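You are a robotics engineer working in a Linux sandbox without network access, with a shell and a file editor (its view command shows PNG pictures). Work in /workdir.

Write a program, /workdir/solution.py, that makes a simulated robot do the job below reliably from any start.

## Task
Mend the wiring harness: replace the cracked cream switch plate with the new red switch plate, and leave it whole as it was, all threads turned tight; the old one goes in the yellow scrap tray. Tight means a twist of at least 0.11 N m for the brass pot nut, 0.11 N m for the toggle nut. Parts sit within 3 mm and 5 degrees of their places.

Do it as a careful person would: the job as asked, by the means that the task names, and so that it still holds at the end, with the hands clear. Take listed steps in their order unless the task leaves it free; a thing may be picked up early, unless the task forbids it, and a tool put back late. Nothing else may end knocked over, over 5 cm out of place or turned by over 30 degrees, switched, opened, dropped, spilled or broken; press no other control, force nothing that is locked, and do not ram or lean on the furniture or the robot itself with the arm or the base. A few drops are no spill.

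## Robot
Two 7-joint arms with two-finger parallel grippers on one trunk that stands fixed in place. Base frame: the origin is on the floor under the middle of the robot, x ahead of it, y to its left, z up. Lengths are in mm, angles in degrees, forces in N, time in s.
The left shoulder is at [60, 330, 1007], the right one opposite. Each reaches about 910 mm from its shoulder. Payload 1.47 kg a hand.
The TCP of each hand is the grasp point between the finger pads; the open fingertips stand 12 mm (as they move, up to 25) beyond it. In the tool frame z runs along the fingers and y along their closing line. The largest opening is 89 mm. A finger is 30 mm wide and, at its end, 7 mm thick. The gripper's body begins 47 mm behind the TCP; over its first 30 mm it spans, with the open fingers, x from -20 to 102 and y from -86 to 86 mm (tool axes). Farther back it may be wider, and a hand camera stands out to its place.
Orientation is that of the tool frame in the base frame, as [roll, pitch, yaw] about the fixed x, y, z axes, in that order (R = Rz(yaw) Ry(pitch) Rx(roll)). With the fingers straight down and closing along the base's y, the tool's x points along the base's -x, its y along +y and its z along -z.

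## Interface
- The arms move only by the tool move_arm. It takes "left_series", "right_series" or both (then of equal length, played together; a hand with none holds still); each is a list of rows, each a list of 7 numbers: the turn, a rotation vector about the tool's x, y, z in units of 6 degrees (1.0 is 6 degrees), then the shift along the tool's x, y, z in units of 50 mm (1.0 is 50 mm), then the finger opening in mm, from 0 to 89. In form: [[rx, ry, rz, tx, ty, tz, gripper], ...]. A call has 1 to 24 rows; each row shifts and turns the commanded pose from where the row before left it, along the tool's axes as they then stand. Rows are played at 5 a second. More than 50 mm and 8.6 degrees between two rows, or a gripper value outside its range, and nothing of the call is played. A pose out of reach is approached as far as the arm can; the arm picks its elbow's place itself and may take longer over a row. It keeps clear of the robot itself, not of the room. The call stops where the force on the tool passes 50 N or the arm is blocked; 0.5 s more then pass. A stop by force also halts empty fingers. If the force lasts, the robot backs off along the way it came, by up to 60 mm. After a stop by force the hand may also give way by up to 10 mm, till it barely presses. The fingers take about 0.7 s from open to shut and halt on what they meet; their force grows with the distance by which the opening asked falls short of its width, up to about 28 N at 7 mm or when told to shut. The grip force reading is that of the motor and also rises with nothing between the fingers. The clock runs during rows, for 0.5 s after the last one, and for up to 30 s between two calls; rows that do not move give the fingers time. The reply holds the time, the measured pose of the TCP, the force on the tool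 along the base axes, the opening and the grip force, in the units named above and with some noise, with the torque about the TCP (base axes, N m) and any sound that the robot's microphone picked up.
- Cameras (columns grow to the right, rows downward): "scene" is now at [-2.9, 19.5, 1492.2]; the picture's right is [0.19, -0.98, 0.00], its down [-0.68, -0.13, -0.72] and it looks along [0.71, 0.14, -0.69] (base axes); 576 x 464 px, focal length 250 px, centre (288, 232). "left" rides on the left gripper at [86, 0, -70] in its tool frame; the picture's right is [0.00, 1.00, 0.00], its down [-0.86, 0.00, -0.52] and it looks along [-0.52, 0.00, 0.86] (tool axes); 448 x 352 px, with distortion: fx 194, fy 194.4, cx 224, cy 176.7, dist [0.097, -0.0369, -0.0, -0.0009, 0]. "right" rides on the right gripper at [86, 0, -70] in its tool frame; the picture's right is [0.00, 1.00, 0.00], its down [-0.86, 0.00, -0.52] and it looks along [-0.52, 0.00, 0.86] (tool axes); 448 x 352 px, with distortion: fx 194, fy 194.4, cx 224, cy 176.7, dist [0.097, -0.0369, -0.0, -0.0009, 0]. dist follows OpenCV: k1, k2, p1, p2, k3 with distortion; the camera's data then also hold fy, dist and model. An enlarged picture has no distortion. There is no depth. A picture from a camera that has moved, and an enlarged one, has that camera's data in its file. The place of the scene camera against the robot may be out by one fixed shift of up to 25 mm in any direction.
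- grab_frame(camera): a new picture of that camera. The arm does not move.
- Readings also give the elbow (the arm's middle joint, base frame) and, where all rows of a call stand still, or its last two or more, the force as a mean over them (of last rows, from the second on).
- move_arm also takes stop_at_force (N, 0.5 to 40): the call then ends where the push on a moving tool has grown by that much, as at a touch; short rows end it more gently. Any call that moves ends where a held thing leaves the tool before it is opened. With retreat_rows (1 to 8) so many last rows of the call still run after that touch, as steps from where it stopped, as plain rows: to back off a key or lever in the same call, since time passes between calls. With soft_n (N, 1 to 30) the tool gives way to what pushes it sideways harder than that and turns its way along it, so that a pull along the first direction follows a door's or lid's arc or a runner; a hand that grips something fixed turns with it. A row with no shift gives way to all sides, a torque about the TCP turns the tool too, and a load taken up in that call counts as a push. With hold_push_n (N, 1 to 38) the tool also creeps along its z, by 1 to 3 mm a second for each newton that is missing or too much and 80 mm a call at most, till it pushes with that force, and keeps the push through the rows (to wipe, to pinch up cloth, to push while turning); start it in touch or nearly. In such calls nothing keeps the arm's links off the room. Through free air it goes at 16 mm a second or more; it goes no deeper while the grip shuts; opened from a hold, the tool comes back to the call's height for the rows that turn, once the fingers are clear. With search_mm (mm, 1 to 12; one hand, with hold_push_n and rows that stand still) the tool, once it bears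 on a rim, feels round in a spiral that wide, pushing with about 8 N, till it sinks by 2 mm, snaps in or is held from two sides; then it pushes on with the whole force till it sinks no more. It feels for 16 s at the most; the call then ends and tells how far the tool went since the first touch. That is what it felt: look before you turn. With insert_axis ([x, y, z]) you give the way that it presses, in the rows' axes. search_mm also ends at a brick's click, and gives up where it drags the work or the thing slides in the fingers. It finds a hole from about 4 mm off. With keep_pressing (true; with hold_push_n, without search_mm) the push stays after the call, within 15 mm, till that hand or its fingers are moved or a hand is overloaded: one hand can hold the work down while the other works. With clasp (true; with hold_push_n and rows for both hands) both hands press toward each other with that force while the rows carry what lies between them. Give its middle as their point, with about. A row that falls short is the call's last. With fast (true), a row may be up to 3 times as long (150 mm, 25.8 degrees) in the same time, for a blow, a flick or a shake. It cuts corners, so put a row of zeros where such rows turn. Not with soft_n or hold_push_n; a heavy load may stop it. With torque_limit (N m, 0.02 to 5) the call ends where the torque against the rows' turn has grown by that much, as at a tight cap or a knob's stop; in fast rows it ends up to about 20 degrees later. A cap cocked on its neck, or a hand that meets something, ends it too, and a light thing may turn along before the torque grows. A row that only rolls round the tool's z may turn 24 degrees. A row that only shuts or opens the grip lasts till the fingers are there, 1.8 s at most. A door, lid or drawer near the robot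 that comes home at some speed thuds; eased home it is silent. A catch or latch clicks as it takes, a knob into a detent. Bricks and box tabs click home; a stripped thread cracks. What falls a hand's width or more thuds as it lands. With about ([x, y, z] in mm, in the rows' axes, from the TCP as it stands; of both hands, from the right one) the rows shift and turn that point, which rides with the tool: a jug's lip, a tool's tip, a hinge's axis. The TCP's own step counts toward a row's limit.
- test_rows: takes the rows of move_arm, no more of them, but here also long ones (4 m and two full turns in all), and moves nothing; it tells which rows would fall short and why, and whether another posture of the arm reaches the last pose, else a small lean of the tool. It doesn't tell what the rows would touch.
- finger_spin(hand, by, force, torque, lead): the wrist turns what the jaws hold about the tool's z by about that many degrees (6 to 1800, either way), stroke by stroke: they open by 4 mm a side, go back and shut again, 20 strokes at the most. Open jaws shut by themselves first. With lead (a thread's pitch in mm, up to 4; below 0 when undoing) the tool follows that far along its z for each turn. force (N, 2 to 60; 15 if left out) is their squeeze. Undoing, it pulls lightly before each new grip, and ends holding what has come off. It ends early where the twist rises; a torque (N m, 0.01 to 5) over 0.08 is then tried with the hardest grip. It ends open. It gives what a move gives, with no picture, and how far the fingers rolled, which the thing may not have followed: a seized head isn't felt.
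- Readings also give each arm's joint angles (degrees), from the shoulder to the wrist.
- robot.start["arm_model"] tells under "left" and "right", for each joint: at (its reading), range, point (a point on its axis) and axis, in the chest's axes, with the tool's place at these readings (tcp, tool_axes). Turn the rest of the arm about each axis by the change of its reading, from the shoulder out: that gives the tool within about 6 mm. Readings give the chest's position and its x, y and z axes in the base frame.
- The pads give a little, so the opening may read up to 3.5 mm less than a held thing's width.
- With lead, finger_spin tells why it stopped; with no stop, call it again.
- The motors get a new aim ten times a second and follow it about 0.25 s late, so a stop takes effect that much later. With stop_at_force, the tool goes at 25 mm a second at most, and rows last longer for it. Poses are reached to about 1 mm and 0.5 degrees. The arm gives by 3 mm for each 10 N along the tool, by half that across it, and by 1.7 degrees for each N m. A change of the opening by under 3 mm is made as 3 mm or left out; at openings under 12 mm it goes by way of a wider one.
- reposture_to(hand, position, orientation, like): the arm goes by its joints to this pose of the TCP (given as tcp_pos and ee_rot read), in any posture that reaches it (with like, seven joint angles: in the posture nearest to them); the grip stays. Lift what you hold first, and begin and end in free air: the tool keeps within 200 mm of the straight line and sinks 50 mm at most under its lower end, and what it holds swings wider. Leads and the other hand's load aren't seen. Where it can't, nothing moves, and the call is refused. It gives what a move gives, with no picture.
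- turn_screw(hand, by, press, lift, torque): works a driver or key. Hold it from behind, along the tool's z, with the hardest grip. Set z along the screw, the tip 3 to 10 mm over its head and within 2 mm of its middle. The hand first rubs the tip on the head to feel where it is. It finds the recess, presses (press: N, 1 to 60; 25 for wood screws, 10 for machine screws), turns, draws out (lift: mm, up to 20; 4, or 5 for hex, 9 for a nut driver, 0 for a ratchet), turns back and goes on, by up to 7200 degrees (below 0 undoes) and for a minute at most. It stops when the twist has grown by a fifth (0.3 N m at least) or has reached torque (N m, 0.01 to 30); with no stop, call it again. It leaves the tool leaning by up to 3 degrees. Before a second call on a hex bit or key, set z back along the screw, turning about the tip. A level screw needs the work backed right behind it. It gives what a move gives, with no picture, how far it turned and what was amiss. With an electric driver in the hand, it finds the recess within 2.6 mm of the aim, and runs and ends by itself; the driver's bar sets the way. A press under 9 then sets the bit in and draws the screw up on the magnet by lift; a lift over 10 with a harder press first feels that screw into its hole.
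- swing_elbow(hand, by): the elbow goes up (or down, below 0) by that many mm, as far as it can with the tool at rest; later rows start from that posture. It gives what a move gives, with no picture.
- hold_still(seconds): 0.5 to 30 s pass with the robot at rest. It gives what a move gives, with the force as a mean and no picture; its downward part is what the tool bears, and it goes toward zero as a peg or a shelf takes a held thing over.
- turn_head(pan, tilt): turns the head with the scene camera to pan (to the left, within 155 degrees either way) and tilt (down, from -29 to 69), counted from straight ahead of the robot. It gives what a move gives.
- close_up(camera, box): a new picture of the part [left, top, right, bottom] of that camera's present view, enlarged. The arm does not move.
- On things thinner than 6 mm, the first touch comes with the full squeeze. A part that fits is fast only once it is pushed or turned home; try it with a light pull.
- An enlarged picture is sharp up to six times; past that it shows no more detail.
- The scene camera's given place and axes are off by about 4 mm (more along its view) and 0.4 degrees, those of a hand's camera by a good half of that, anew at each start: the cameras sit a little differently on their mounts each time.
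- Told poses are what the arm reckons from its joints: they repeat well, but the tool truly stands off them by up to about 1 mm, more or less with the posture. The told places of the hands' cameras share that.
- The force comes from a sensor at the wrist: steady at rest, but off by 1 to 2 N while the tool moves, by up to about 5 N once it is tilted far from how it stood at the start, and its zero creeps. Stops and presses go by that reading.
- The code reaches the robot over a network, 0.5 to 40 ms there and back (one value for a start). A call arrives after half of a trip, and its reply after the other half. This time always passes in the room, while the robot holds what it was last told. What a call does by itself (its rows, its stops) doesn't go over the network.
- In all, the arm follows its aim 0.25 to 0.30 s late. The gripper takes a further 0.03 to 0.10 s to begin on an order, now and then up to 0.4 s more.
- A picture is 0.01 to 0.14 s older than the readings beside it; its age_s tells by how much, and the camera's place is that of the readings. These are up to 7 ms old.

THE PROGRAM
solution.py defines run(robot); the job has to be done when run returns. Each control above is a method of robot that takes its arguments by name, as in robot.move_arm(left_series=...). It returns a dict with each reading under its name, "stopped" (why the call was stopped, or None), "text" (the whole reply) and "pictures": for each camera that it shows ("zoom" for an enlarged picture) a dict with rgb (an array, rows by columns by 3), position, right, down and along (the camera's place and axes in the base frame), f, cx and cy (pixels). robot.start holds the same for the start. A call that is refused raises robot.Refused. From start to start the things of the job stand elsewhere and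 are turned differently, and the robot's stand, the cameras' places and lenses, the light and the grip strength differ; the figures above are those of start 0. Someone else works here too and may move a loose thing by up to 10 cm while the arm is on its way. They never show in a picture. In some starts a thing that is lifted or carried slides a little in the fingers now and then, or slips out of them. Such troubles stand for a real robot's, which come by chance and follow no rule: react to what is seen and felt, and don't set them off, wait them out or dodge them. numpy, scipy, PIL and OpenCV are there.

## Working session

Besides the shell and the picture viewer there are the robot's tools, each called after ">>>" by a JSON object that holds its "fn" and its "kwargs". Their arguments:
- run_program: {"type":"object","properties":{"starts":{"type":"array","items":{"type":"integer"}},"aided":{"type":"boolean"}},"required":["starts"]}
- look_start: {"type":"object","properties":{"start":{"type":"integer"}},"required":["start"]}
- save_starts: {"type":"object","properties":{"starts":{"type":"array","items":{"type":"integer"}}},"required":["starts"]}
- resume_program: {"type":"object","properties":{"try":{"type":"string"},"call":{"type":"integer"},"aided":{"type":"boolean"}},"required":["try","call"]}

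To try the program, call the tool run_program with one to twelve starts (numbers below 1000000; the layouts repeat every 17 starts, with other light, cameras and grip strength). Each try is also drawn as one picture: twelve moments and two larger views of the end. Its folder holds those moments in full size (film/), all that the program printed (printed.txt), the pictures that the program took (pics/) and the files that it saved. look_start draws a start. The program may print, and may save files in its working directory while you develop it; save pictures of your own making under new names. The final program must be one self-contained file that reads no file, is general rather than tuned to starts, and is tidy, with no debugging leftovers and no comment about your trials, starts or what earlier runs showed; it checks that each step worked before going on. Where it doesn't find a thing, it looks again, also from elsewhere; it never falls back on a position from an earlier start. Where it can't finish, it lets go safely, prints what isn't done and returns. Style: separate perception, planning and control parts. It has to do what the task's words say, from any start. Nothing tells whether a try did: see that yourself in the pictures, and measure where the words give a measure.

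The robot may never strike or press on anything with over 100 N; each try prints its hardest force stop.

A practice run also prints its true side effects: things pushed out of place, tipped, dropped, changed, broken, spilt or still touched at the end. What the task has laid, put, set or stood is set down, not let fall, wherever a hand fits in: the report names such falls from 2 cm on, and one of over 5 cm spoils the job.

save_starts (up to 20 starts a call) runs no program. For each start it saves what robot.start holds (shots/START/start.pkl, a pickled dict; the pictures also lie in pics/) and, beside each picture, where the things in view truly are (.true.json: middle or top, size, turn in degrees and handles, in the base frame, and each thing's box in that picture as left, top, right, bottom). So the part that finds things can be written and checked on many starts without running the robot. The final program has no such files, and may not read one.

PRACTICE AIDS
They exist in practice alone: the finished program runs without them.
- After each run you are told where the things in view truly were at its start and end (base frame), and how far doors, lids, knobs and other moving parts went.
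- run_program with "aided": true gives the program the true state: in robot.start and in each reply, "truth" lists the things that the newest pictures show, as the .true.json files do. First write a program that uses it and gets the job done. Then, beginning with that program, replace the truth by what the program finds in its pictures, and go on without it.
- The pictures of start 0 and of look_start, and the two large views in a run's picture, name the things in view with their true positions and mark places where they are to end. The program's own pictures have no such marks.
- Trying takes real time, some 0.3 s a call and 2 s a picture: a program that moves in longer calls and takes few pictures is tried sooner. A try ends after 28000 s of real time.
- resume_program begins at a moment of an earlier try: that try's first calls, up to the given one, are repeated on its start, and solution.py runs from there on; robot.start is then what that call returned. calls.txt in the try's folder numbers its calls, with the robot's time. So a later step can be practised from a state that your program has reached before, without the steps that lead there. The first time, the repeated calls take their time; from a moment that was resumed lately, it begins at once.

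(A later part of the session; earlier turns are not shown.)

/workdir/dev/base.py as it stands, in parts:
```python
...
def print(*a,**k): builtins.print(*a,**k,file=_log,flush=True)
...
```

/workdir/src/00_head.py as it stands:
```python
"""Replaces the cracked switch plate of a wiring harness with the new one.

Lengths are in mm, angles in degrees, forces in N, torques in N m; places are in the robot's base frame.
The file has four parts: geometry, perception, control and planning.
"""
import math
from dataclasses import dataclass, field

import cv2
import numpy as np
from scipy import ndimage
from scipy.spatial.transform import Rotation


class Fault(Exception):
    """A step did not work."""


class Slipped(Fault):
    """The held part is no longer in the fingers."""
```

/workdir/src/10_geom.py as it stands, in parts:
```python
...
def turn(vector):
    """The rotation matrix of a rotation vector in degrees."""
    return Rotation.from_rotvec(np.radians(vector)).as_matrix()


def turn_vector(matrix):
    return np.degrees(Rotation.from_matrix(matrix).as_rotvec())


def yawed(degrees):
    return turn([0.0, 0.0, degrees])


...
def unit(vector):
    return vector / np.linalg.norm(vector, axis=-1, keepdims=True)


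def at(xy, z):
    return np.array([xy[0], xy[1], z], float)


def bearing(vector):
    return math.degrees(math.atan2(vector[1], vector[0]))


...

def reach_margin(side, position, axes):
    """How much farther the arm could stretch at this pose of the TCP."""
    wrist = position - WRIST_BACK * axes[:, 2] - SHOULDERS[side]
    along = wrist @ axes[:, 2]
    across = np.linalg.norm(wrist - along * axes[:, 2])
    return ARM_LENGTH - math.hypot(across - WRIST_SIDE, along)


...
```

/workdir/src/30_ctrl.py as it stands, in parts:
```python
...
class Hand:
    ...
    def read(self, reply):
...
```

View /tmp/m.png

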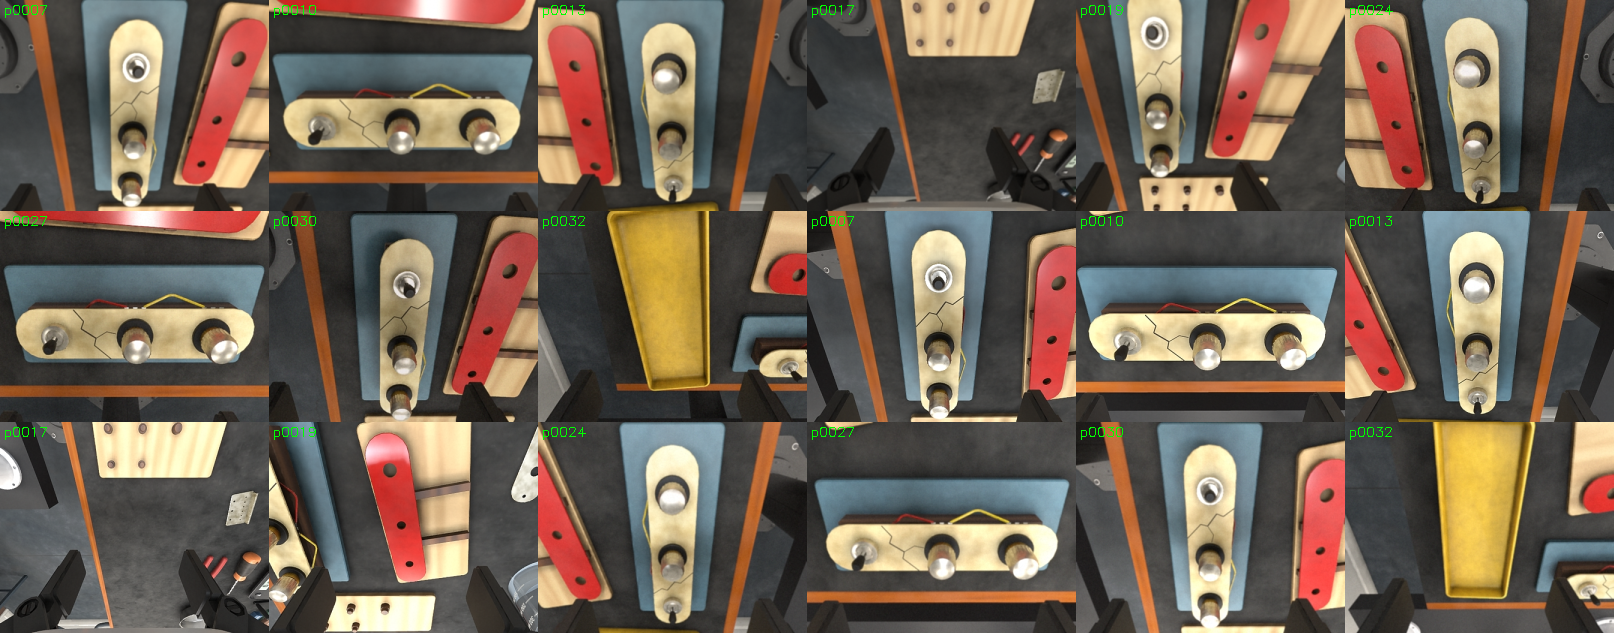

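```bash
cd /workdir && python3 - <<'E'
s=open('src/10_geom.py').read()
if 'class Pose' not in s:
    s+='''

@dataclass
class Pose:
    pos: np.ndarray
    axes: np.ndarray = field(default_factory=lambda: np.eye(3))

    def place(self, points):
        """From the thing's own frame to the outer one."""
        return self.pos + np.asarray(points, float) @ self.axes.T

    def local(self, points):
        return (np.asarray(points, float) - self.pos) @ self.axes

    def carrying(self, inner):
        return Pose(self.place(inner.pos), self.axes @ inner.axes)

    def seen_from(self, frame):
        return Pose(frame.local(self.pos), frame.axes.T @ self.axes)

    def nudged(self, change):
        """Shifted and turned along and about its own axes."""
        return Pose(self.place(change[:3]), self.axes @ turn(change[3:]))

    @property
    def yaw(self):
        return bearing(self.axes[:, 0])

    @property
    def tilt(self):
        return math.degrees(math.acos(np.clip(self.axes[2, 2], -1.0, 1.0)))
'''
    open('src/10_geom.py','w').write(s)
E
cat > src/20_perc.py <<'E'


# ======================================================================================================
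# Perception
# ======================================================================================================

def circle(radius, z, x=0.0, corners=48):
    angle = np.linspace(0.0, 2 * math.pi, corners, endpoint=False)
    return np.stack([x + radius * np.cos(angle), radius * np.sin(angle), np.full(corners, float(z))], axis=1)


def rounded_rectangle(length, width, radius, z):
    points = circle(radius, z) @ yawed(3.75).T
    points[:, :2] += np.sign(points[:, :2]) * [length / 2 - radius, width / 2 - radius]
    return points


def slab(length, width, radius, bottom, top):
    return np.vstack([rounded_rectangle(length, width, radius, z) for z in (bottom, top)])


def lathed(profile, x=0.0):
    """A round body, from the (radius, height) corners of its profile."""
    return np.vstack([circle(radius, z, x) for radius, z in profile])


@dataclass
class Shape:
    """What a thing shows in a picture: the outlines of its convex bodies, and sharp rims."""
    bodies: list
    rims: list = field(default_factory=list)

    def __add__(self, other):
        return Shape(self.bodies + other.bodies, self.rims + other.rims)

    def shifted(self, shift):
        return Shape([body + shift for body in self.bodies], [rim + shift for rim in self.rims])

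    @property
    def corners(self):
        return np.vstack(self.bodies + self.rims)

    def contour(self, eye, spacing):
        """Points along the edges that are seen from the eye, with their directions."""
        loops = list(self.rims)
        for body in self.bodies:
            along = unit(body.mean(axis=0) - eye)
            across = np.linalg.svd(along[None])[2][1:]
            flat = (body - eye) @ across.T / ((body - eye) @ along)[:, None]
            loops.append(body[cv2.convexHull((1000 * flat).astype(np.float32), returnPoints=False)[:, 0]])
        points, directions = [], []
        for loop in loops:
            sides = np.roll(loop, -1, axis=0) - loop
            ends = np.cumsum(np.linalg.norm(sides, axis=1))
            marks = np.linspace(0.0, ends[-1], max(16, int(ends[-1] / spacing)), endpoint=False)
            side = np.searchsorted(ends, marks, side="right")
            directions.append(unit(sides[side]))
            points.append(loop[side] + sides[side] - directions[-1] * (ends[side] - marks)[:, None])
        return np.vstack(points), np.vstack(directions)


class View:
    """A picture with the place of its camera."""

    def __init__(self, picture):
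        self.rgb = np.asarray(picture["rgb"], np.float32)
        self.eye = Pose(np.array(picture["position"], float),
                        np.array([picture[name] for name in ("right", "down", "along")], float).T)
        self.focal, self.centre = picture["f"], np.array([picture["cx"], picture["cy"]], float) - 0.5
        self.size = np.array(self.rgb.shape[1::-1])

    def project(self, points):
        local = self.eye.local(points)
        return self.centre + self.focal * local[..., :2] / np.maximum(local[..., 2:], 1.0)

    def pixel_size(self, point):
        return self.eye.local(point)[2] / self.focal

    def shows(self, pixels, border=1.0):
        return np.all((pixels >= border) & (pixels <= self.size - 1 - border), axis=-1)

    @staticmethod
    def sample(image, pixels):
        pixels = pixels.astype(np.float32)
        return cv2.remap(image, pixels[..., 0], pixels[..., 1], cv2.INTER_LINEAR)

    def edge_lines(self, shape, pose, spacing):
        """The shape's contour points in its own frame, their pixels and the normals there."""
        points, directions = shape.contour(pose.local(self.eye.pos), spacing * self.pixel_size(pose.pos))
        pixels = self.project(pose.place(points))
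        along = unit(self.project(pose.place(points + 0.1 * directions)) - pixels + 1e-9)
        return points, pixels, along[:, ::-1] * [1.0, -1.0]

    def edge_field(self, blur):
        """The direction of the edges as a doubled angle, of length near one on any clear edge, however faint."""
        smooth = cv2.GaussianBlur(self.rgb, None, blur)
        dx, dy = cv2.Sobel(smooth, -1, 1, 0), cv2.Sobel(smooth, -1, 0, 1)
        xx, yy, xy = (dx * dx).sum(axis=2), (dy * dy).sum(axis=2), (dx * dy).sum(axis=2)
        texture = 6.0 * np.median(xx + yy) + 30.0
        return np.dstack([xx - yy, 2 * xy]) / (xx + yy + texture)[..., None]

    def nearest_edges(self, pixels, normals, reach):
        """How far along each normal the nearest clear edge lies; NaN where there is none."""
        steps = np.arange(-reach - 1.0, reach + 1.01, 0.5)
        lines = pixels[:, None] + steps[:, None] * normals[:, None]
        aside = normals[:, None, ::-1] * [1.0, -1.0]
        smooth = cv2.GaussianBlur(self.rgb, None, 0.7)
        colours = sum(self.sample(smooth, lines + k * aside) for k in (-1.5, 0.0, 1.5)) / 3
        slope = np.linalg.norm(colours[:, 2:] - colours[:, :-2], axis=2)
        before, here, after = slope[:, :-2], slope[:, 1:-1], slope[:, 2:]
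        peaks = (here >= before) & (here > after) & (here > 1.5 + 0.02 * colours.mean(axis=(1, 2))[:, None])
        offsets = steps[2:-2] + 0.25 * (before - after) / np.minimum(before - 2 * here + after, -1e-6)
        merit = np.where(peaks, np.sqrt(here) * np.exp(-(steps[2:-2] / reach) ** 2), 0.0)
        best = merit.argmax(axis=1)
        found = peaks.any(axis=1) & self.shows(pixels, 2.0)
        return np.where(found, offsets[np.arange(len(best)), best], np.nan)


@dataclass
class Match:
    pose: Pose
    quality: float      # how well the picture's edges run along the contour, up to one


def edge_agreement(view, field_, pixels, normals):
    """The mean agreement of the picture's edges with contours; the last but one axis runs along a contour."""
    doubled = np.stack([normals[..., 0] ** 2 - normals[..., 1] ** 2, 2 * normals[..., 0] * normals[..., 1]], axis=-1)
    shown = view.shows(pixels).sum(axis=-1)
    return (view.sample(field_, pixels) * doubled).sum(axis=(-1, -2)) / np.maximum(shown, 0.6 * pixels.shape[-2])


def scan(view, shape, pose, reach, step, yaws=(0.0,), count=1):
    """Slides and turns a shape in its own plane, and returns the best few places where it matches."""
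    field_ = view.edge_field(max(0.8, 0.5 * step / view.pixel_size(pose.pos)))
    tile = min(reach, 12 * step)
    ticks = np.arange(-tile, tile + 1e-6, step)
    shifts = np.array([[x, y, 0.0] for x in ticks for y in ticks])
    tiles = np.arange(-math.ceil(reach / tile / 2 - 0.5), math.ceil(reach / tile / 2 - 0.5) + 1) * 2 * tile
    matches = []
    for x, y, yaw in itertools.product(tiles, tiles, yaws):
        middle = pose.nudged([x, y, 0.0, 0.0, 0.0, yaw])
        if not view.shows(view.project(middle.pos), -0.2 * view.size[0]):
            continue
        points, _, normals = view.edge_lines(shape, middle, 4.0)
        moved = shifts @ pose.axes.T
        agreement = edge_agreement(view, field_, view.project(middle.place(points) + moved[:, None]), normals)
        matches.append(Match(Pose(middle.pos + moved[agreement.argmax()], middle.axes), float(agreement.max())))
    return sorted(matches, key=lambda match: -match.quality)[:count]


def fit(view, shape, pose, freedom, reach=5.0, clear=None):
    """Lays a shape's contour on the picture's edges.

    freedom: how far the pose may be off along and about its own axes. clear: which contour points can be seen.
    """
    freedom, change = np.asarray(freedom, float), np.zeros(6)
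    for width in (reach, reach, 0.6 * reach + 0.8, 2.5, 2.0, 2.0):
        now = pose.nudged(change * freedom)
        points, pixels, normals = view.edge_lines(shape, now, 3.0)
        offsets = view.nearest_edges(pixels, normals, width)
        seen = clear(now.place(points)) if clear else np.ones(len(points), bool)
        use = seen & np.isfinite(offsets)
        moved = lambda k: view.project(pose.nudged((change + 0.01 * np.eye(6)[k]) * freedom).place(points[use]))
        slopes = np.stack([((moved(k) - pixels[use]) * normals[use]).sum(axis=1) / 0.01 for k in range(6)], axis=1)
        step = np.zeros(6)
        for scale in np.geomspace(0.6 * width, 0.25 * width, 5):
            weights = 0.5 / (1 + ((offsets[use] - slopes @ step) / scale) ** 2) ** 2
            step = np.linalg.solve(slopes.T @ (weights[:, None] * slopes) + np.eye(6),
                                   slopes.T @ (weights * offsets[use]) - change)
        change += step
    if not seen.any():
        return Match(pose, 0.0)
    quality = edge_agreement(view, view.edge_field(1.0), pixels[None, seen], normals[seen])[0]
    return Match(pose.nudged(change * freedom), float(quality))
E
sed -i 's/^import math$/import itertools\nimport math/' src/00_head.py
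cat > dev/lib.py <<'E'
import pickle,glob,sys,json
for _f in ('00_head','10_geom','20_perc'): exec(open(f'/workdir/src/{_f}.py').read())
np.set_printoptions(precision=2,suppress=True,linewidth=200)
def load(f):
    p=pickle.load(open(f,'rb'));v=View(p);v.p=p
    if 'tcp' in p: v.tool=Pose(np.array(p['tcp'],float),Rotation.from_euler('xyz',p['rpy'],degrees=True).as_matrix())
    return v
def draw(v,items,sc=2):
    im=cv2.resize(v.rgb[...,::-1].astype(np.uint8),None,fx=sc,fy=sc,interpolation=cv2.INTER_CUBIC)
    for shape,pose in items:
        _,px,_=v.edge_lines(shape,pose,4)
        for p in px: cv2.circle(im,tuple(int(x) for x in np.clip(((p+.5)*sc-.5)*16,-1e5,1e5)),12,(0,255,0),-1,cv2.LINE_AA,4)
    return im
def sheet(ims,cols,out='/tmp/m.png'):
    h=max(i.shape[0] for i in ims);w=max(i.shape[1] for i in ims);M=np.zeros(((len(ims)+cols-1)//cols*h,cols*w,3),np.uint8)
    for k,i in enumerate(ims): M[k//cols*h:k//cols*h+i.shape[0],k%cols*w:k%cols*w+i.shape[1]]=i
    cv2.imwrite(out,M)
HS={0:(590,-10),3:(590,-10),1:(440,-10),2:(540,-110),5:(540,-110),8:(540,-110),4:(490,-60),6:(640,-60),7:(490,-110),16:(490,-110),9:(640,-10),10:(540,-60),11:(590,-60),12:(540,-10),13:(440,-110),14:(590,-160),15:(490,40)}
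E
cat > dev/t1.py <<'E'
exec(open('/workdir/dev/lib.py').read())
PL=Shape([slab(170,38,19,-2,0)]);BA=Shape([slab(200,84,5,-44,-36)])
for run,s in(('022',9),('022',6),('022',13),('022',3),('021',1)):
    fs=sorted(glob.glob(f'runs/{run}_start{s}/p*.pkl'));vs=[load(f) for f in fs];vs=[v for v in vs if v.p['camera']!='scene']
    for side,idx in(('r',(0,1,2)),('l',(5,6,7))):
        H=Pose(at(HS[s],944),yawed(90))
        for nm,sh in(('plate',PL),('base',BA)):
            out=[]
            for i in idx:
                v=vs[i];m=scan(v,PL+BA,H,8,1)[0];m=fit(v,PL+BA,m.pose,[3,3,3,.3,.3,1]);m=fit(v,sh,m.pose,[3,3,3,1,1,1],3)
                out.append(f"{m.pose.pos-H.pos} {turn_vector(m.pose.axes@H.axes.T)} q{m.quality:.2f}")
            print(s,side,nm,' | '.join(out))
p=vs[0].p;print({k:p[k] for k in p if k not in('rgb','truth')})
E
python3 dev/t1.py
```

```text
9 r plate [-0.22  0.64  0.71] [ 0.09  0.01 -0.02] q0.89 | [ 1.45 -0.59  0.61] [ 0.3  -0.8  -0.17] q0.83 | [ 0.69 -2.01  1.41] [-0.43 -0.15 -0.07] q0.95
9 r base [-0.06 -0.27  0.21] [ 0.19  0.16 -0.  ] q0.83 | [-0.89 -0.29 -0.01] [-0.02 -1.75  0.02] q0.82 | [ 0.82 -2.29  1.02] [ 0.1  -0.01 -0.02] q0.84
9 l plate [0.36 0.09 1.41] [0.29 0.04 0.01] q0.95 | [-0.38  1.55  1.07] [-0.23 -0.71  0.11] q0.84 | [-1.6   0.58  1.09] [-0.34 -0.24  0.03] q0.92
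9 l base [0.31 0.01 1.5 ] [ 0.46 -0.06  0.04] q0.85 | [-1.41  2.09 -0.52] [0.04 0.14 0.03] q0.78 | [-1.33  0.6   1.34] [-0.16  0.18  0.1 ] q0.86
6 r plate [0.25 0.5  1.49] [-0.42 -0.06  0.32] q0.91 | [ 0.21 -0.55  1.78] [-0.16 -0.35  0.38] q0.85 | [-1.16 -1.22  1.91] [0.16 0.05 0.35] q0.96
6 r base [ 0.22 -0.21  1.77] [-0.03 -0.1   0.32] q0.89 | [ 0.87 -0.36  2.37] [-0.29  1.26  0.35] q0.74 | [-1.15 -1.05  2.08] [0.22 0.08 0.33] q0.85
6 l plate [ 1.56 -1.55 -0.56] [0.32 0.31 0.2 ] q0.96 | [ 2.05  1.33 -0.63] [ 0.13 -0.87  0.06] q0.94 | [-0.16  1.84 -1.58] [-0.17  0.52  0.  ] q0.89
6 l base [ 1.48 -1.08  0.06] [-0.08  0.03  0.06] q0.88 | [ 2.09  1.26 -0.32] [ 0.11 -0.1   0.06] q0.91 | [-0.17  1.66 -0.6 ] [0.15 0.47 0.11] q0.88
13 r plate [-1.97  1.82  1.95] [-0.12  0.23  0.01] q0.92 | [1.81 1.88 1.98] [ 0.22 -0.24  0.02] q0.85 | [ 1.8  -2.33  2.12] [-0.05 -0.12  0.03] q0.95
13 r base [-2.04  0.62  2.18] [0.44 0.21 0.01] q0.85 | [-0.17  0.51 -0.41] [ 0.13  0.59 -0.  ] q0.67 | [ 1.87 -1.98  2.39] [-0.06 -0.05  0.04] q0.87
13 l plate [-0.69  0.01 -0.94] [-0.22  0.    0.1 ] q0.96 | [ 0.24 -0.1  -1.27] [ 0.28  0.17 -0.04] q0.81 | [-0.02  1.28 -1.08] [-0.15  0.01  0.11] q0.90
13 l base [-0.66 -0.34 -1.1 ] [0.22 0.06 0.1 ] q0.84 | [ 0.14 -0.21 -1.1 ] [ 0.27  0.36 -0.01] q0.72 | [-0.08  0.02 -1.57] [ 0.27 -0.02  0.14] q0.85
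3 r plate [3.41 4.76 5.5 ] [-0.28  0.01  0.03] q0.91 | [ 3.9  -3.73  5.53] [ 0.08 -0.54 -0.11] q0.83 | [-3.93 -4.35  5.68] [-0.01 -0.12  0.01] q0.94
3 r base [3.47 3.68 5.76] [0.27 0.05 0.06] q0.85 | [ 2.12 -2.43  3.59] [-0.02  0.27 -0.02] q0.68 | [-3.9  -4.22  6.09] [-0.04 -0.04  0.01] q0.86
3 l plate [-2.39  2.43 -1.25] [ 0.13  0.24 -0.19] q0.95 | [-2.93 -3.64 -1.65] [-0.45 -0.48 -0.08] q0.84 | [ 3.45 -4.1  -1.68] [-0.48 -0.21 -0.17] q0.90
3 l base [-2.28  2.46 -1.15] [ 0.26  0.34 -0.17] q0.86 | [-2.2  -3.74 -0.95] [-0.28  1.35 -0.2 ] q0.71 | [ 3.59 -4.17 -1.4 ] [-0.22 -0.08 -0.14] q0.86
1 r plate [ 1.55 -0.59  1.35] [-0.42  0.11  0.1 ] q0.92 | [-2.19 -1.19  1.76] [ 0.03 -0.14  0.12] q0.86 | [-2.31  2.29  1.72] [0.3  0.15 0.1 ] q0.96
1 r base [ 1.66 -0.59  1.62] [-0.29  0.24  0.11] q0.87 | [-1.48 -1.32  2.39] [0.08 1.63 0.11] q0.77 | [-2.26  2.48  1.9 ] [0.31 0.24 0.1 ] q0.89
1 l plate [-1.99 -1.24  4.66] [0.17 0.21 0.27] q0.95 | [-1.52 -1.31  2.18] [0.03 1.88 0.18] q0.72 | [ 1.09 -0.99  4.4 ] [-0.28 -0.13  0.26] q0.91
1 l base [-2.04 -1.29  4.84] [0.32 0.19 0.25] q0.86 | [-1.98 -1.09  2.42] [-0.07  1.5   0.26] q0.66 | [ 1.12 -1.27  4.65] [-0.09 -0.03  0.26] q0.87
{'position': array([ 440. ,   75.9, 1100.8]), 'right': array([ 1.  ,  0.  , -0.01]), 'down': array([ 0.01, -0.86,  0.52]), 'along': array([-0.  , -0.52, -0.86]), 'f': 335.5, 'cx': 222.0, 'cy': 240.1, 'age_s': 0.042, 'camera': 'right', 'call': 8, 'tcp': [439.8, -10.4, 1030.6], 'rpy': [-179.8, -0.1, 90.1], 'op': 88.8}
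```

```bash
cd /workdir && ls -la . src dev && cat src/00_head.py src/10_geom.py
```

```text
.:
total 52
drwxr-xr-x  8 agent agent  4096 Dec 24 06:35 .
drwxr-xr-x 22 root  root   4096 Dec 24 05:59 ..
drwxr-xr-x  2 agent agent  4096 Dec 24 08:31 dev
drwxr-xr-x  2 agent agent  4096 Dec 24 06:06 pics
drwxr-xr-x 44 agent agent  4096 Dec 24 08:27 runs
drwxr-xr-x 19 agent agent  4096 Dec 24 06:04 shots
-rw-r--r--  1 agent agent 15945 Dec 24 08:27 solution.py
drwxr-xr-x  2 agent agent  4096 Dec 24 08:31 src
drwxr-xr-x  3 agent agent  4096 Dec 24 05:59 start0
-rw-r--r--  1 agent agent   613 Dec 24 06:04 tab.py

dev:
total 116
drwxr-xr-x 2 agent agent 4096 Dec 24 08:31 .
drwxr-xr-x 8 agent agent 4096 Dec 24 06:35 ..
-rw-r--r-- 1 agent agent 5535 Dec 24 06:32 base.py
-rwxr-xr-x 1 agent agent  167 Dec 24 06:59 build.sh
-rw-r--r-- 1 agent agent 1029 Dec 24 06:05 e1.py
-rw-r--r-- 1 agent agent 2827 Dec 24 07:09 e10.py
-rw-r--r-- 1 agent agent 3347 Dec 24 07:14 e11.py
-rw-r--r-- 1 agent agent 3009 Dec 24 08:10 e12.py
-rw-r--r-- 1 agent agent 1927 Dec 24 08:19 e13.py
-rw-r--r-- 1 agent agent 1849 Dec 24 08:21 e14.py
-rw-r--r-- 1 agent agent 2222 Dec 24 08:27 e15.py
-rw-r--r-- 1 agent agent 1591 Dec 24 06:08 e2.py
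-rw-r--r-- 1 agent agent  777 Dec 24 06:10 e3.py
-rw-r--r-- 1 agent agent 1188 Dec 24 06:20 e4.py
-rw-r--r-- 1 agent agent  460 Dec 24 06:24 e5.py
-rw-r--r-- 1 agent agent  731 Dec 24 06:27 e6.py
-rw-r--r-- 1 agent agent 1894 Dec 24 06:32 e7.py
-rw-r--r-- 1 agent agent 2122 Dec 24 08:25 e8.py
-rw-r--r-- 1 agent agent 1914 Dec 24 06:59 e9.py
-rw-r--r-- 1 agent agent 2977 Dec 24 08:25 hook.py
-rw-r--r-- 1 agent agent 1203 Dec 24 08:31 lib.py
-rw-r--r-- 1 agent agent 2388 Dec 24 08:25 mock.py
-rw-r--r-- 1 agent agent  570 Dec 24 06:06 mont.py
-rw-r--r-- 1 agent agent 6748 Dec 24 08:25 old_30_ctrl.py
-rw-r--r-- 1 agent agent  605 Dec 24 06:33 pm.py
-rw-r--r-- 1 agent agent 1144 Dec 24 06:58 reach.py
-rw-r--r-- 1 agent agent  818 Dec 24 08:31 t1.py

src:
total 36
drwxr-xr-x 2 agent agent 4096 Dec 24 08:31 .
drwxr-xr-x 8 agent agent 4096 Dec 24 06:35 ..
-rw-r--r-- 1 agent agent  561 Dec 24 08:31 00_head.py
-rw-r--r-- 1 agent agent 3382 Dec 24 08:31 10_geom.py
-rw-r--r-- 1 agent agent 8718 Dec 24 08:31 20_perc.py
-rw-r--r-- 1 agent agent 7734 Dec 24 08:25 30_ctrl.py
"""Replaces the cracked switch plate of a wiring harness with the new one.

Lengths are in mm, angles in degrees, forces in N, torques in N m; places are in the robot's base frame.
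The file has four parts: geometry, perception, control and planning.
"""
import itertools
import math
from dataclasses import dataclass, field

import cv2
import numpy as np
from scipy import ndimage
from scipy.spatial.transform import Rotation


class Fault(Exception):
    """A step did not work."""


class Slipped(Fault):
    """The held part is no longer in the fingers."""


# ======================================================================================================
# Geometry
# ======================================================================================================

UP = np.array([0.0, 0.0, 1.0])
SHOULDERS = {"left": np.array([60.0, 330.0, 1007.0]), "right": np.array([60.0, -330.0, 1007.0])}
ARM_LENGTH = 649.0                  # shoulder to wrist centre, stretched
WRIST_BACK, WRIST_SIDE = 247.0, 76.0  # wrist centre behind and beside the TCP
WIDE_OPEN = 89.0


def turn(vector):
    """The rotation matrix of a rotation vector in degrees."""
    return Rotation.from_rotvec(np.radians(vector)).as_matrix()


def turn_vector(matrix):
    return np.degrees(Rotation.from_matrix(matrix).as_rotvec())


def yawed(degrees):
    return turn([0.0, 0.0, degrees])


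def wrap(degrees, period=360.0):
    return (degrees + period / 2) % period - period / 2


def unit(vector):
    return vector / np.linalg.norm(vector, axis=-1, keepdims=True)


def at(xy, z):
    return np.array([xy[0], xy[1], z], float)


def bearing(vector):
    return math.degrees(math.atan2(vector[1], vector[0]))


def downward(heading, lean=0.0):
    """Tool axes with the fingers down and the camera looking along a heading, leant about the closing line."""
    return yawed(heading) @ turn([0.0, lean, 0.0]) @ np.diag([-1.0, 1.0, -1.0])


def heading_of(axes):
    return bearing(axes[:, 1]) - 90.0


def tip_length(opening):
    """How far the fingertips stand beyond the TCP: the fingers swing on 55 mm links."""
    return math.sqrt(55.0 ** 2 - (opening / 2 - 9.0) ** 2) - 30.0


def reach_margin(side, position, axes):
    """How much farther the arm could stretch at this pose of the TCP."""
    wrist = position - WRIST_BACK * axes[:, 2] - SHOULDERS[side]
    along = wrist @ axes[:, 2]
    across = np.linalg.norm(wrist - along * axes[:, 2])
    return ARM_LENGTH - math.hypot(across - WRIST_SIDE, along)


def wrist_roll(side, position, heading):
    """About how far the wrist is rolled clockwise from the middle of its range."""
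    return wrap(bearing(position - SHOULDERS[side]) - heading - 180.0)



def within_reach(side, position, axes, margin=15.0):
    """The position, drawn toward the shoulder as far as needed."""
    position = np.array(position, float)
    inward = unit(at(SHOULDERS[side] - position, 0.0))
    while reach_margin(side, position, axes) < margin:
        position += 2.0 * inward
    return position


@dataclass
class Pose:
    pos: np.ndarray
    axes: np.ndarray = field(default_factory=lambda: np.eye(3))

    def place(self, points):
        """From the thing's own frame to the outer one."""
        return self.pos + np.asarray(points, float) @ self.axes.T

    def local(self, points):
        return (np.asarray(points, float) - self.pos) @ self.axes

    def carrying(self, inner):
        return Pose(self.place(inner.pos), self.axes @ inner.axes)

    def seen_from(self, frame):
        return Pose(frame.local(self.pos), frame.axes.T @ self.axes)

    def nudged(self, change):
        """Shifted and turned along and about its own axes."""
        return Pose(self.place(change[:3]), self.axes @ turn(change[3:]))

    @property
    def yaw(self):
        return bearing(self.axes[:, 0])

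    @property
    def tilt(self):
        return math.degrees(math.acos(np.clip(self.axes[2, 2], -1.0, 1.0)))
```

```bash
cd /workdir && cat src/20_perc.py src/30_ctrl.py
```

```text
# ======================================================================================================
# Perception
# ======================================================================================================

def circle(radius, z, x=0.0, corners=48):
    angle = np.linspace(0.0, 2 * math.pi, corners, endpoint=False)
    return np.stack([x + radius * np.cos(angle), radius * np.sin(angle), np.full(corners, float(z))], axis=1)


def rounded_rectangle(length, width, radius, z):
    points = circle(radius, z) @ yawed(3.75).T
    points[:, :2] += np.sign(points[:, :2]) * [length / 2 - radius, width / 2 - radius]
    return points


def slab(length, width, radius, bottom, top):
    return np.vstack([rounded_rectangle(length, width, radius, z) for z in (bottom, top)])


def lathed(profile, x=0.0):
    """A round body, from the (radius, height) corners of its profile."""
    return np.vstack([circle(radius, z, x) for radius, z in profile])


@dataclass
class Shape:
    """What a thing shows in a picture: the outlines of its convex bodies, and sharp rims."""
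    bodies: list
    rims: list = field(default_factory=list)

    def __add__(self, other):
        return Shape(self.bodies + other.bodies, self.rims + other.rims)

    def shifted(self, shift):
        return Shape([body + shift for body in self.bodies], [rim + shift for rim in self.rims])

    @property
    def corners(self):
        return np.vstack(self.bodies + self.rims)

    def contour(self, eye, spacing):
        """Points along the edges that are seen from the eye, with their directions."""
        loops = list(self.rims)
        for body in self.bodies:
            along = unit(body.mean(axis=0) - eye)
            across = np.linalg.svd(along[None])[2][1:]
            flat = (body - eye) @ across.T / ((body - eye) @ along)[:, None]
            loops.append(body[cv2.convexHull((1000 * flat).astype(np.float32), returnPoints=False)[:, 0]])
        points, directions = [], []
        for loop in loops:
            sides = np.roll(loop, -1, axis=0) - loop
            ends = np.cumsum(np.linalg.norm(sides, axis=1))
            marks = np.linspace(0.0, ends[-1], max(16, int(ends[-1] / spacing)), endpoint=False)
            side = np.searchsorted(ends, marks, side="right")
            directions.append(unit(sides[side]))
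            points.append(loop[side] + sides[side] - directions[-1] * (ends[side] - marks)[:, None])
        return np.vstack(points), np.vstack(directions)


class View:
    """A picture with the place of its camera."""

    def __init__(self, picture):
        self.rgb = np.asarray(picture["rgb"], np.float32)
        self.eye = Pose(np.array(picture["position"], float),
                        np.array([picture[name] for name in ("right", "down", "along")], float).T)
        self.focal, self.centre = picture["f"], np.array([picture["cx"], picture["cy"]], float) - 0.5
        self.size = np.array(self.rgb.shape[1::-1])

    def project(self, points):
        local = self.eye.local(points)
        return self.centre + self.focal * local[..., :2] / np.maximum(local[..., 2:], 1.0)

    def pixel_size(self, point):
        return self.eye.local(point)[2] / self.focal

    def shows(self, pixels, border=1.0):
        return np.all((pixels >= border) & (pixels <= self.size - 1 - border), axis=-1)

    @staticmethod
    def sample(image, pixels):
        pixels = pixels.astype(np.float32)
        return cv2.remap(image, pixels[..., 0], pixels[..., 1], cv2.INTER_LINEAR)

    def edge_lines(self, shape, pose, spacing):
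        """The shape's contour points in its own frame, their pixels and the normals there."""
        points, directions = shape.contour(pose.local(self.eye.pos), spacing * self.pixel_size(pose.pos))
        pixels = self.project(pose.place(points))
        along = unit(self.project(pose.place(points + 0.1 * directions)) - pixels + 1e-9)
        return points, pixels, along[:, ::-1] * [1.0, -1.0]

    def edge_field(self, blur):
        """The direction of the edges as a doubled angle, of length near one on any clear edge, however faint."""
        smooth = cv2.GaussianBlur(self.rgb, None, blur)
        dx, dy = cv2.Sobel(smooth, -1, 1, 0), cv2.Sobel(smooth, -1, 0, 1)
        xx, yy, xy = (dx * dx).sum(axis=2), (dy * dy).sum(axis=2), (dx * dy).sum(axis=2)
        texture = 6.0 * np.median(xx + yy) + 30.0
        return np.dstack([xx - yy, 2 * xy]) / (xx + yy + texture)[..., None]

    def nearest_edges(self, pixels, normals, reach):
        """How far along each normal the nearest clear edge lies; NaN where there is none."""
        steps = np.arange(-reach - 1.0, reach + 1.01, 0.5)
        lines = pixels[:, None] + steps[:, None] * normals[:, None]
        aside = normals[:, None, ::-1] * [1.0, -1.0]
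        smooth = cv2.GaussianBlur(self.rgb, None, 0.7)
        colours = sum(self.sample(smooth, lines + k * aside) for k in (-1.5, 0.0, 1.5)) / 3
        slope = np.linalg.norm(colours[:, 2:] - colours[:, :-2], axis=2)
        before, here, after = slope[:, :-2], slope[:, 1:-1], slope[:, 2:]
        peaks = (here >= before) & (here > after) & (here > 1.5 + 0.02 * colours.mean(axis=(1, 2))[:, None])
        offsets = steps[2:-2] + 0.25 * (before - after) / np.minimum(before - 2 * here + after, -1e-6)
        merit = np.where(peaks, np.sqrt(here) * np.exp(-(steps[2:-2] / reach) ** 2), 0.0)
        best = merit.argmax(axis=1)
        found = peaks.any(axis=1) & self.shows(pixels, 2.0)
        return np.where(found, offsets[np.arange(len(best)), best], np.nan)


@dataclass
class Match:
    pose: Pose
    quality: float      # how well the picture's edges run along the contour, up to one


def edge_agreement(view, field_, pixels, normals):
    """The mean agreement of the picture's edges with contours; the last but one axis runs along a contour."""
    doubled = np.stack([normals[..., 0] ** 2 - normals[..., 1] ** 2, 2 * normals[..., 0] * normals[..., 1]], axis=-1)
    shown = view.shows(pixels).sum(axis=-1)
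    return (view.sample(field_, pixels) * doubled).sum(axis=(-1, -2)) / np.maximum(shown, 0.6 * pixels.shape[-2])


def scan(view, shape, pose, reach, step, yaws=(0.0,), count=1):
    """Slides and turns a shape in its own plane, and returns the best few places where it matches."""
    field_ = view.edge_field(max(0.8, 0.5 * step / view.pixel_size(pose.pos)))
    tile = min(reach, 12 * step)
    ticks = np.arange(-tile, tile + 1e-6, step)
    shifts = np.array([[x, y, 0.0] for x in ticks for y in ticks])
    tiles = np.arange(-math.ceil(reach / tile / 2 - 0.5), math.ceil(reach / tile / 2 - 0.5) + 1) * 2 * tile
    matches = []
    for x, y, yaw in itertools.product(tiles, tiles, yaws):
        middle = pose.nudged([x, y, 0.0, 0.0, 0.0, yaw])
        if not view.shows(view.project(middle.pos), -0.2 * view.size[0]):
            continue
        points, _, normals = view.edge_lines(shape, middle, 4.0)
        moved = shifts @ pose.axes.T
        agreement = edge_agreement(view, field_, view.project(middle.place(points) + moved[:, None]), normals)
        matches.append(Match(Pose(middle.pos + moved[agreement.argmax()], middle.axes), float(agreement.max())))
    return sorted(matches, key=lambda match: -match.quality)[:count]


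def fit(view, shape, pose, freedom, reach=5.0, clear=None):
    """Lays a shape's contour on the picture's edges.

    freedom: how far the pose may be off along and about its own axes. clear: which contour points can be seen.
    """
    freedom, change = np.asarray(freedom, float), np.zeros(6)
    for width in (reach, reach, 0.6 * reach + 0.8, 2.5, 2.0, 2.0):
        now = pose.nudged(change * freedom)
        points, pixels, normals = view.edge_lines(shape, now, 3.0)
        offsets = view.nearest_edges(pixels, normals, width)
        seen = clear(now.place(points)) if clear else np.ones(len(points), bool)
        use = seen & np.isfinite(offsets)
        moved = lambda k: view.project(pose.nudged((change + 0.01 * np.eye(6)[k]) * freedom).place(points[use]))
        slopes = np.stack([((moved(k) - pixels[use]) * normals[use]).sum(axis=1) / 0.01 for k in range(6)], axis=1)
        step = np.zeros(6)
        for scale in np.geomspace(0.6 * width, 0.25 * width, 5):
            weights = 0.5 / (1 + ((offsets[use] - slopes @ step) / scale) ** 2) ** 2
            step = np.linalg.solve(slopes.T @ (weights[:, None] * slopes) + np.eye(6),
                                   slopes.T @ (weights * offsets[use]) - change)
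        change += step
    if not seen.any():
        return Match(pose, 0.0)
    quality = edge_agreement(view, view.edge_field(1.0), pixels[None, seen], normals[seen])[0]
    return Match(pose.nudged(change * freedom), float(quality))


# ======================================================================================================
# Control
# ======================================================================================================

class Hand:
    """One arm with its gripper and camera. It keeps track of the commanded pose and checks each move."""

    ROW_SHIFT, ROW_TURN, ROW_ROLL, MAX_ROWS = 40.0, 8.0, 23.0, 24

    def __init__(self, robot, side):
        self.robot, self.side = robot, side
        self.camera = HandCamera(robot, side)
        self.read(robot.start)
        self.adopt_pose()
        self.aim_opening = min(self.opening, WIDE_OPEN)

    def read(self, reply):
        value = lambda name: reply[f"{self.side}_{name}"]
        self.pos = np.array(value("tcp_pos"), float)
        self.axes = Rotation.from_euler("xyz", value("ee_rot"), degrees=True).as_matrix()
        self.force = np.array(reply.get(f"{self.side}_mean force", value("force")), float)
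        self.twist = -float(np.dot(value("wrist_torque"), self.axes[:, 2]))
        self.opening, self.joints = value("opening"), list(value("joint angles"))
        self.stopped = reply["stopped"]
        self.sounds = " ".join(line for line in reply["text"].splitlines() if line.startswith("heard"))

    def call(self, control, **arguments):
        try:
            self.read(getattr(self.robot, control)(**arguments))
        except self.robot.Refused as refusal:
            raise Fault(f"{control} was refused for the {self.side} arm: {refusal}")
        if self.stopped and "left the tool" in self.stopped:
            self.adopt_pose()
            raise Slipped("it slipped out of the fingers")

    def adopt_pose(self):
        self.aim, self.aim_axes = self.pos.copy(), self.axes.copy()

    @property
    def tip(self):
        """The point between the fingertips."""
        return self.pos + self.axes[:, 2] * tip_length(self.opening)

    @property
    def wrist(self):
        """How far the wrist is rolled clockwise from the middle of its range."""
        return self.joints[6] * (1 if self.side == "right" else -1)

    def misses(self, pos, axes, shift, angle):
        return np.linalg.norm(self.pos - pos) > shift or np.linalg.norm(turn_vector(axes.T @ self.axes)) > angle

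    def still_rows(self, count):
        return [[0.0] * 6 + [self.aim_opening]] * count

    def rows_to(self, pos, axes, step, roll, roll_step):
        """Rows along a straight line. With no roll given, the tool rolls the way round that the wrist allows."""
        z0, z1 = self.aim_axes[:, 2], axes[:, 2]
        normal = np.cross(z0, z1)
        swung = math.degrees(math.atan2(np.linalg.norm(normal), z0 @ z1))
        swing = normal / max(np.linalg.norm(normal), 1e-9) * swung
        if roll is None:
            shoulder = SHOULDERS[self.side]
            roll = -self.wrist - wrap(bearing(pos - shoulder) - bearing(self.aim - shoulder))
        roll += wrap(turn_vector((turn(swing) @ self.aim_axes).T @ axes)[2] - roll)
        turning = abs(roll) / roll_step if swung < 1e-6 else (abs(roll) + swung) / self.ROW_TURN
        count = max(1, math.ceil(np.linalg.norm(pos - self.aim) / step), math.ceil(turning))
        rows, before = [], self.aim_axes
        for k in range(1, count + 1):
            after = turn(swing * k / count) @ self.aim_axes @ yawed(roll * k / count)
            shift = before.T @ (pos - self.aim) / count
            rows.append([*turn_vector(before.T @ after).round(7) / 6, *shift / 50, self.aim_opening])
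            before = after
        return rows

    def play(self, rows, **options):
        rows = [[float(v) for v in row] for row in rows]
        for first in range(0, len(rows), self.MAX_ROWS):
            self.call("move_arm", **{f"{self.side}_series": rows[first:first + self.MAX_ROWS]}, **options)
            if self.stopped:
                break

    def move(self, pos=None, axes=None, step=ROW_SHIFT, roll=None, roll_step=ROW_TURN, rest=0, **stops):
        """Goes toward a pose. Tells whether a stop that was asked for came, and fails on any other."""
        pos = self.aim if pos is None else np.array(pos, float)
        axes = self.aim_axes if axes is None else axes
        self.play(self.rows_to(pos, axes, step, roll, roll_step) + self.still_rows(rest), **stops)
        way = pos - self.aim
        if not self.stopped:
            self.aim, self.aim_axes = pos.copy(), axes.copy()
        elif "row's line" in self.stopped and np.linalg.norm(way) > 0.1:
            self.aim = self.aim + unit(way) * ((self.pos - self.aim) @ unit(way))
        else:
            self.adopt_pose()
        if self.stopped and not stops:
            raise Fault(f"the {self.side} arm was stopped: {self.stopped}")
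        return bool(self.stopped)

    def set_pose(self, pos, axes):
        """Commands a pose that the tool is already close to, which clears what the rows' sum has drifted."""
        self.call("reposture_to", hand=self.side, position=[float(v) for v in pos], like=self.joints,
                  orientation=[float(v) for v in Rotation.from_matrix(axes).as_euler("xyz", degrees=True)])
        self.aim, self.aim_axes = pos.copy(), axes.copy()

    def travel(self, pos=None, axes=None, opening=None, step=ROW_SHIFT, exact=False):
        """Goes to a pose in free air and makes sure that it has arrived."""
        pos = self.aim if pos is None else np.array(pos, float)
        axes = self.aim_axes if axes is None else axes
        if opening is not None:
            self.aim_opening = float(np.clip(opening, 0.0, WIDE_OPEN))
        for _ in range(3):
            self.move(pos, axes, step, rest=1)
            if not self.misses(pos, axes, 5.0, 3.0):
                break
            self.adopt_pose()
        else:
            raise Fault(f"the {self.side} arm does not reach {pos.round()}")
        if exact or self.misses(pos, axes, 1.5, 0.7):
            self.set_pose(pos, axes)

    def rise(self, height, step=ROW_SHIFT, **stops):
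        return self.move(at(self.aim, height), step=step, **stops)

    def touch(self, lowest, force=2.0, step=1.0):
        """Goes straight down till it bears on something, and tells whether it did."""
        return self.rise(lowest, step, stop_at_force=force)

    def feel_into_place(self, width, push=4.0):
        """Feels round in a spiral till the held part sinks. The commanded pose has crept by then."""
        down = [float(v) for v in self.aim_axes.T @ -UP]
        self.play(self.still_rows(3), hold_push_n=push, search_mm=width, insert_axis=down)
        self.adopt_pose()

    def set_fingers(self, opening):
        """Opens or shuts the fingers. The arm yields upward where they bear on something, so the aim follows."""
        self.aim_opening = float(np.clip(opening, 0.0, WIDE_OPEN))
        self.play(self.still_rows(1))
        if self.stopped:
            self.adopt_pose()
        elif self.pos[2] - self.aim[2] > 0.9:
            self.aim[2] = self.pos[2]
        return self.opening

    def roll_by(self, degrees, pos=None, roll_step=ROW_ROLL, **stops):
        """Rolls the tool clockwise about its axis. Returns how far it got."""
        before = self.aim_axes
        stopped = self.move(pos, before @ yawed(degrees), roll=degrees, roll_step=roll_step, **stops)
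        if not stopped:
            return degrees
        middle = degrees / 2
        return middle + wrap(turn_vector(before.T @ self.axes)[2] - middle)

    def mean_twist(self, readings=4):
        """The twist with which the held thing resists a clockwise roll."""
        twists = [self.twist]
        for _ in range(readings - 1):
            self.play(self.still_rows(1))
            twists.append(self.twist)
        return float(np.mean(twists))
```

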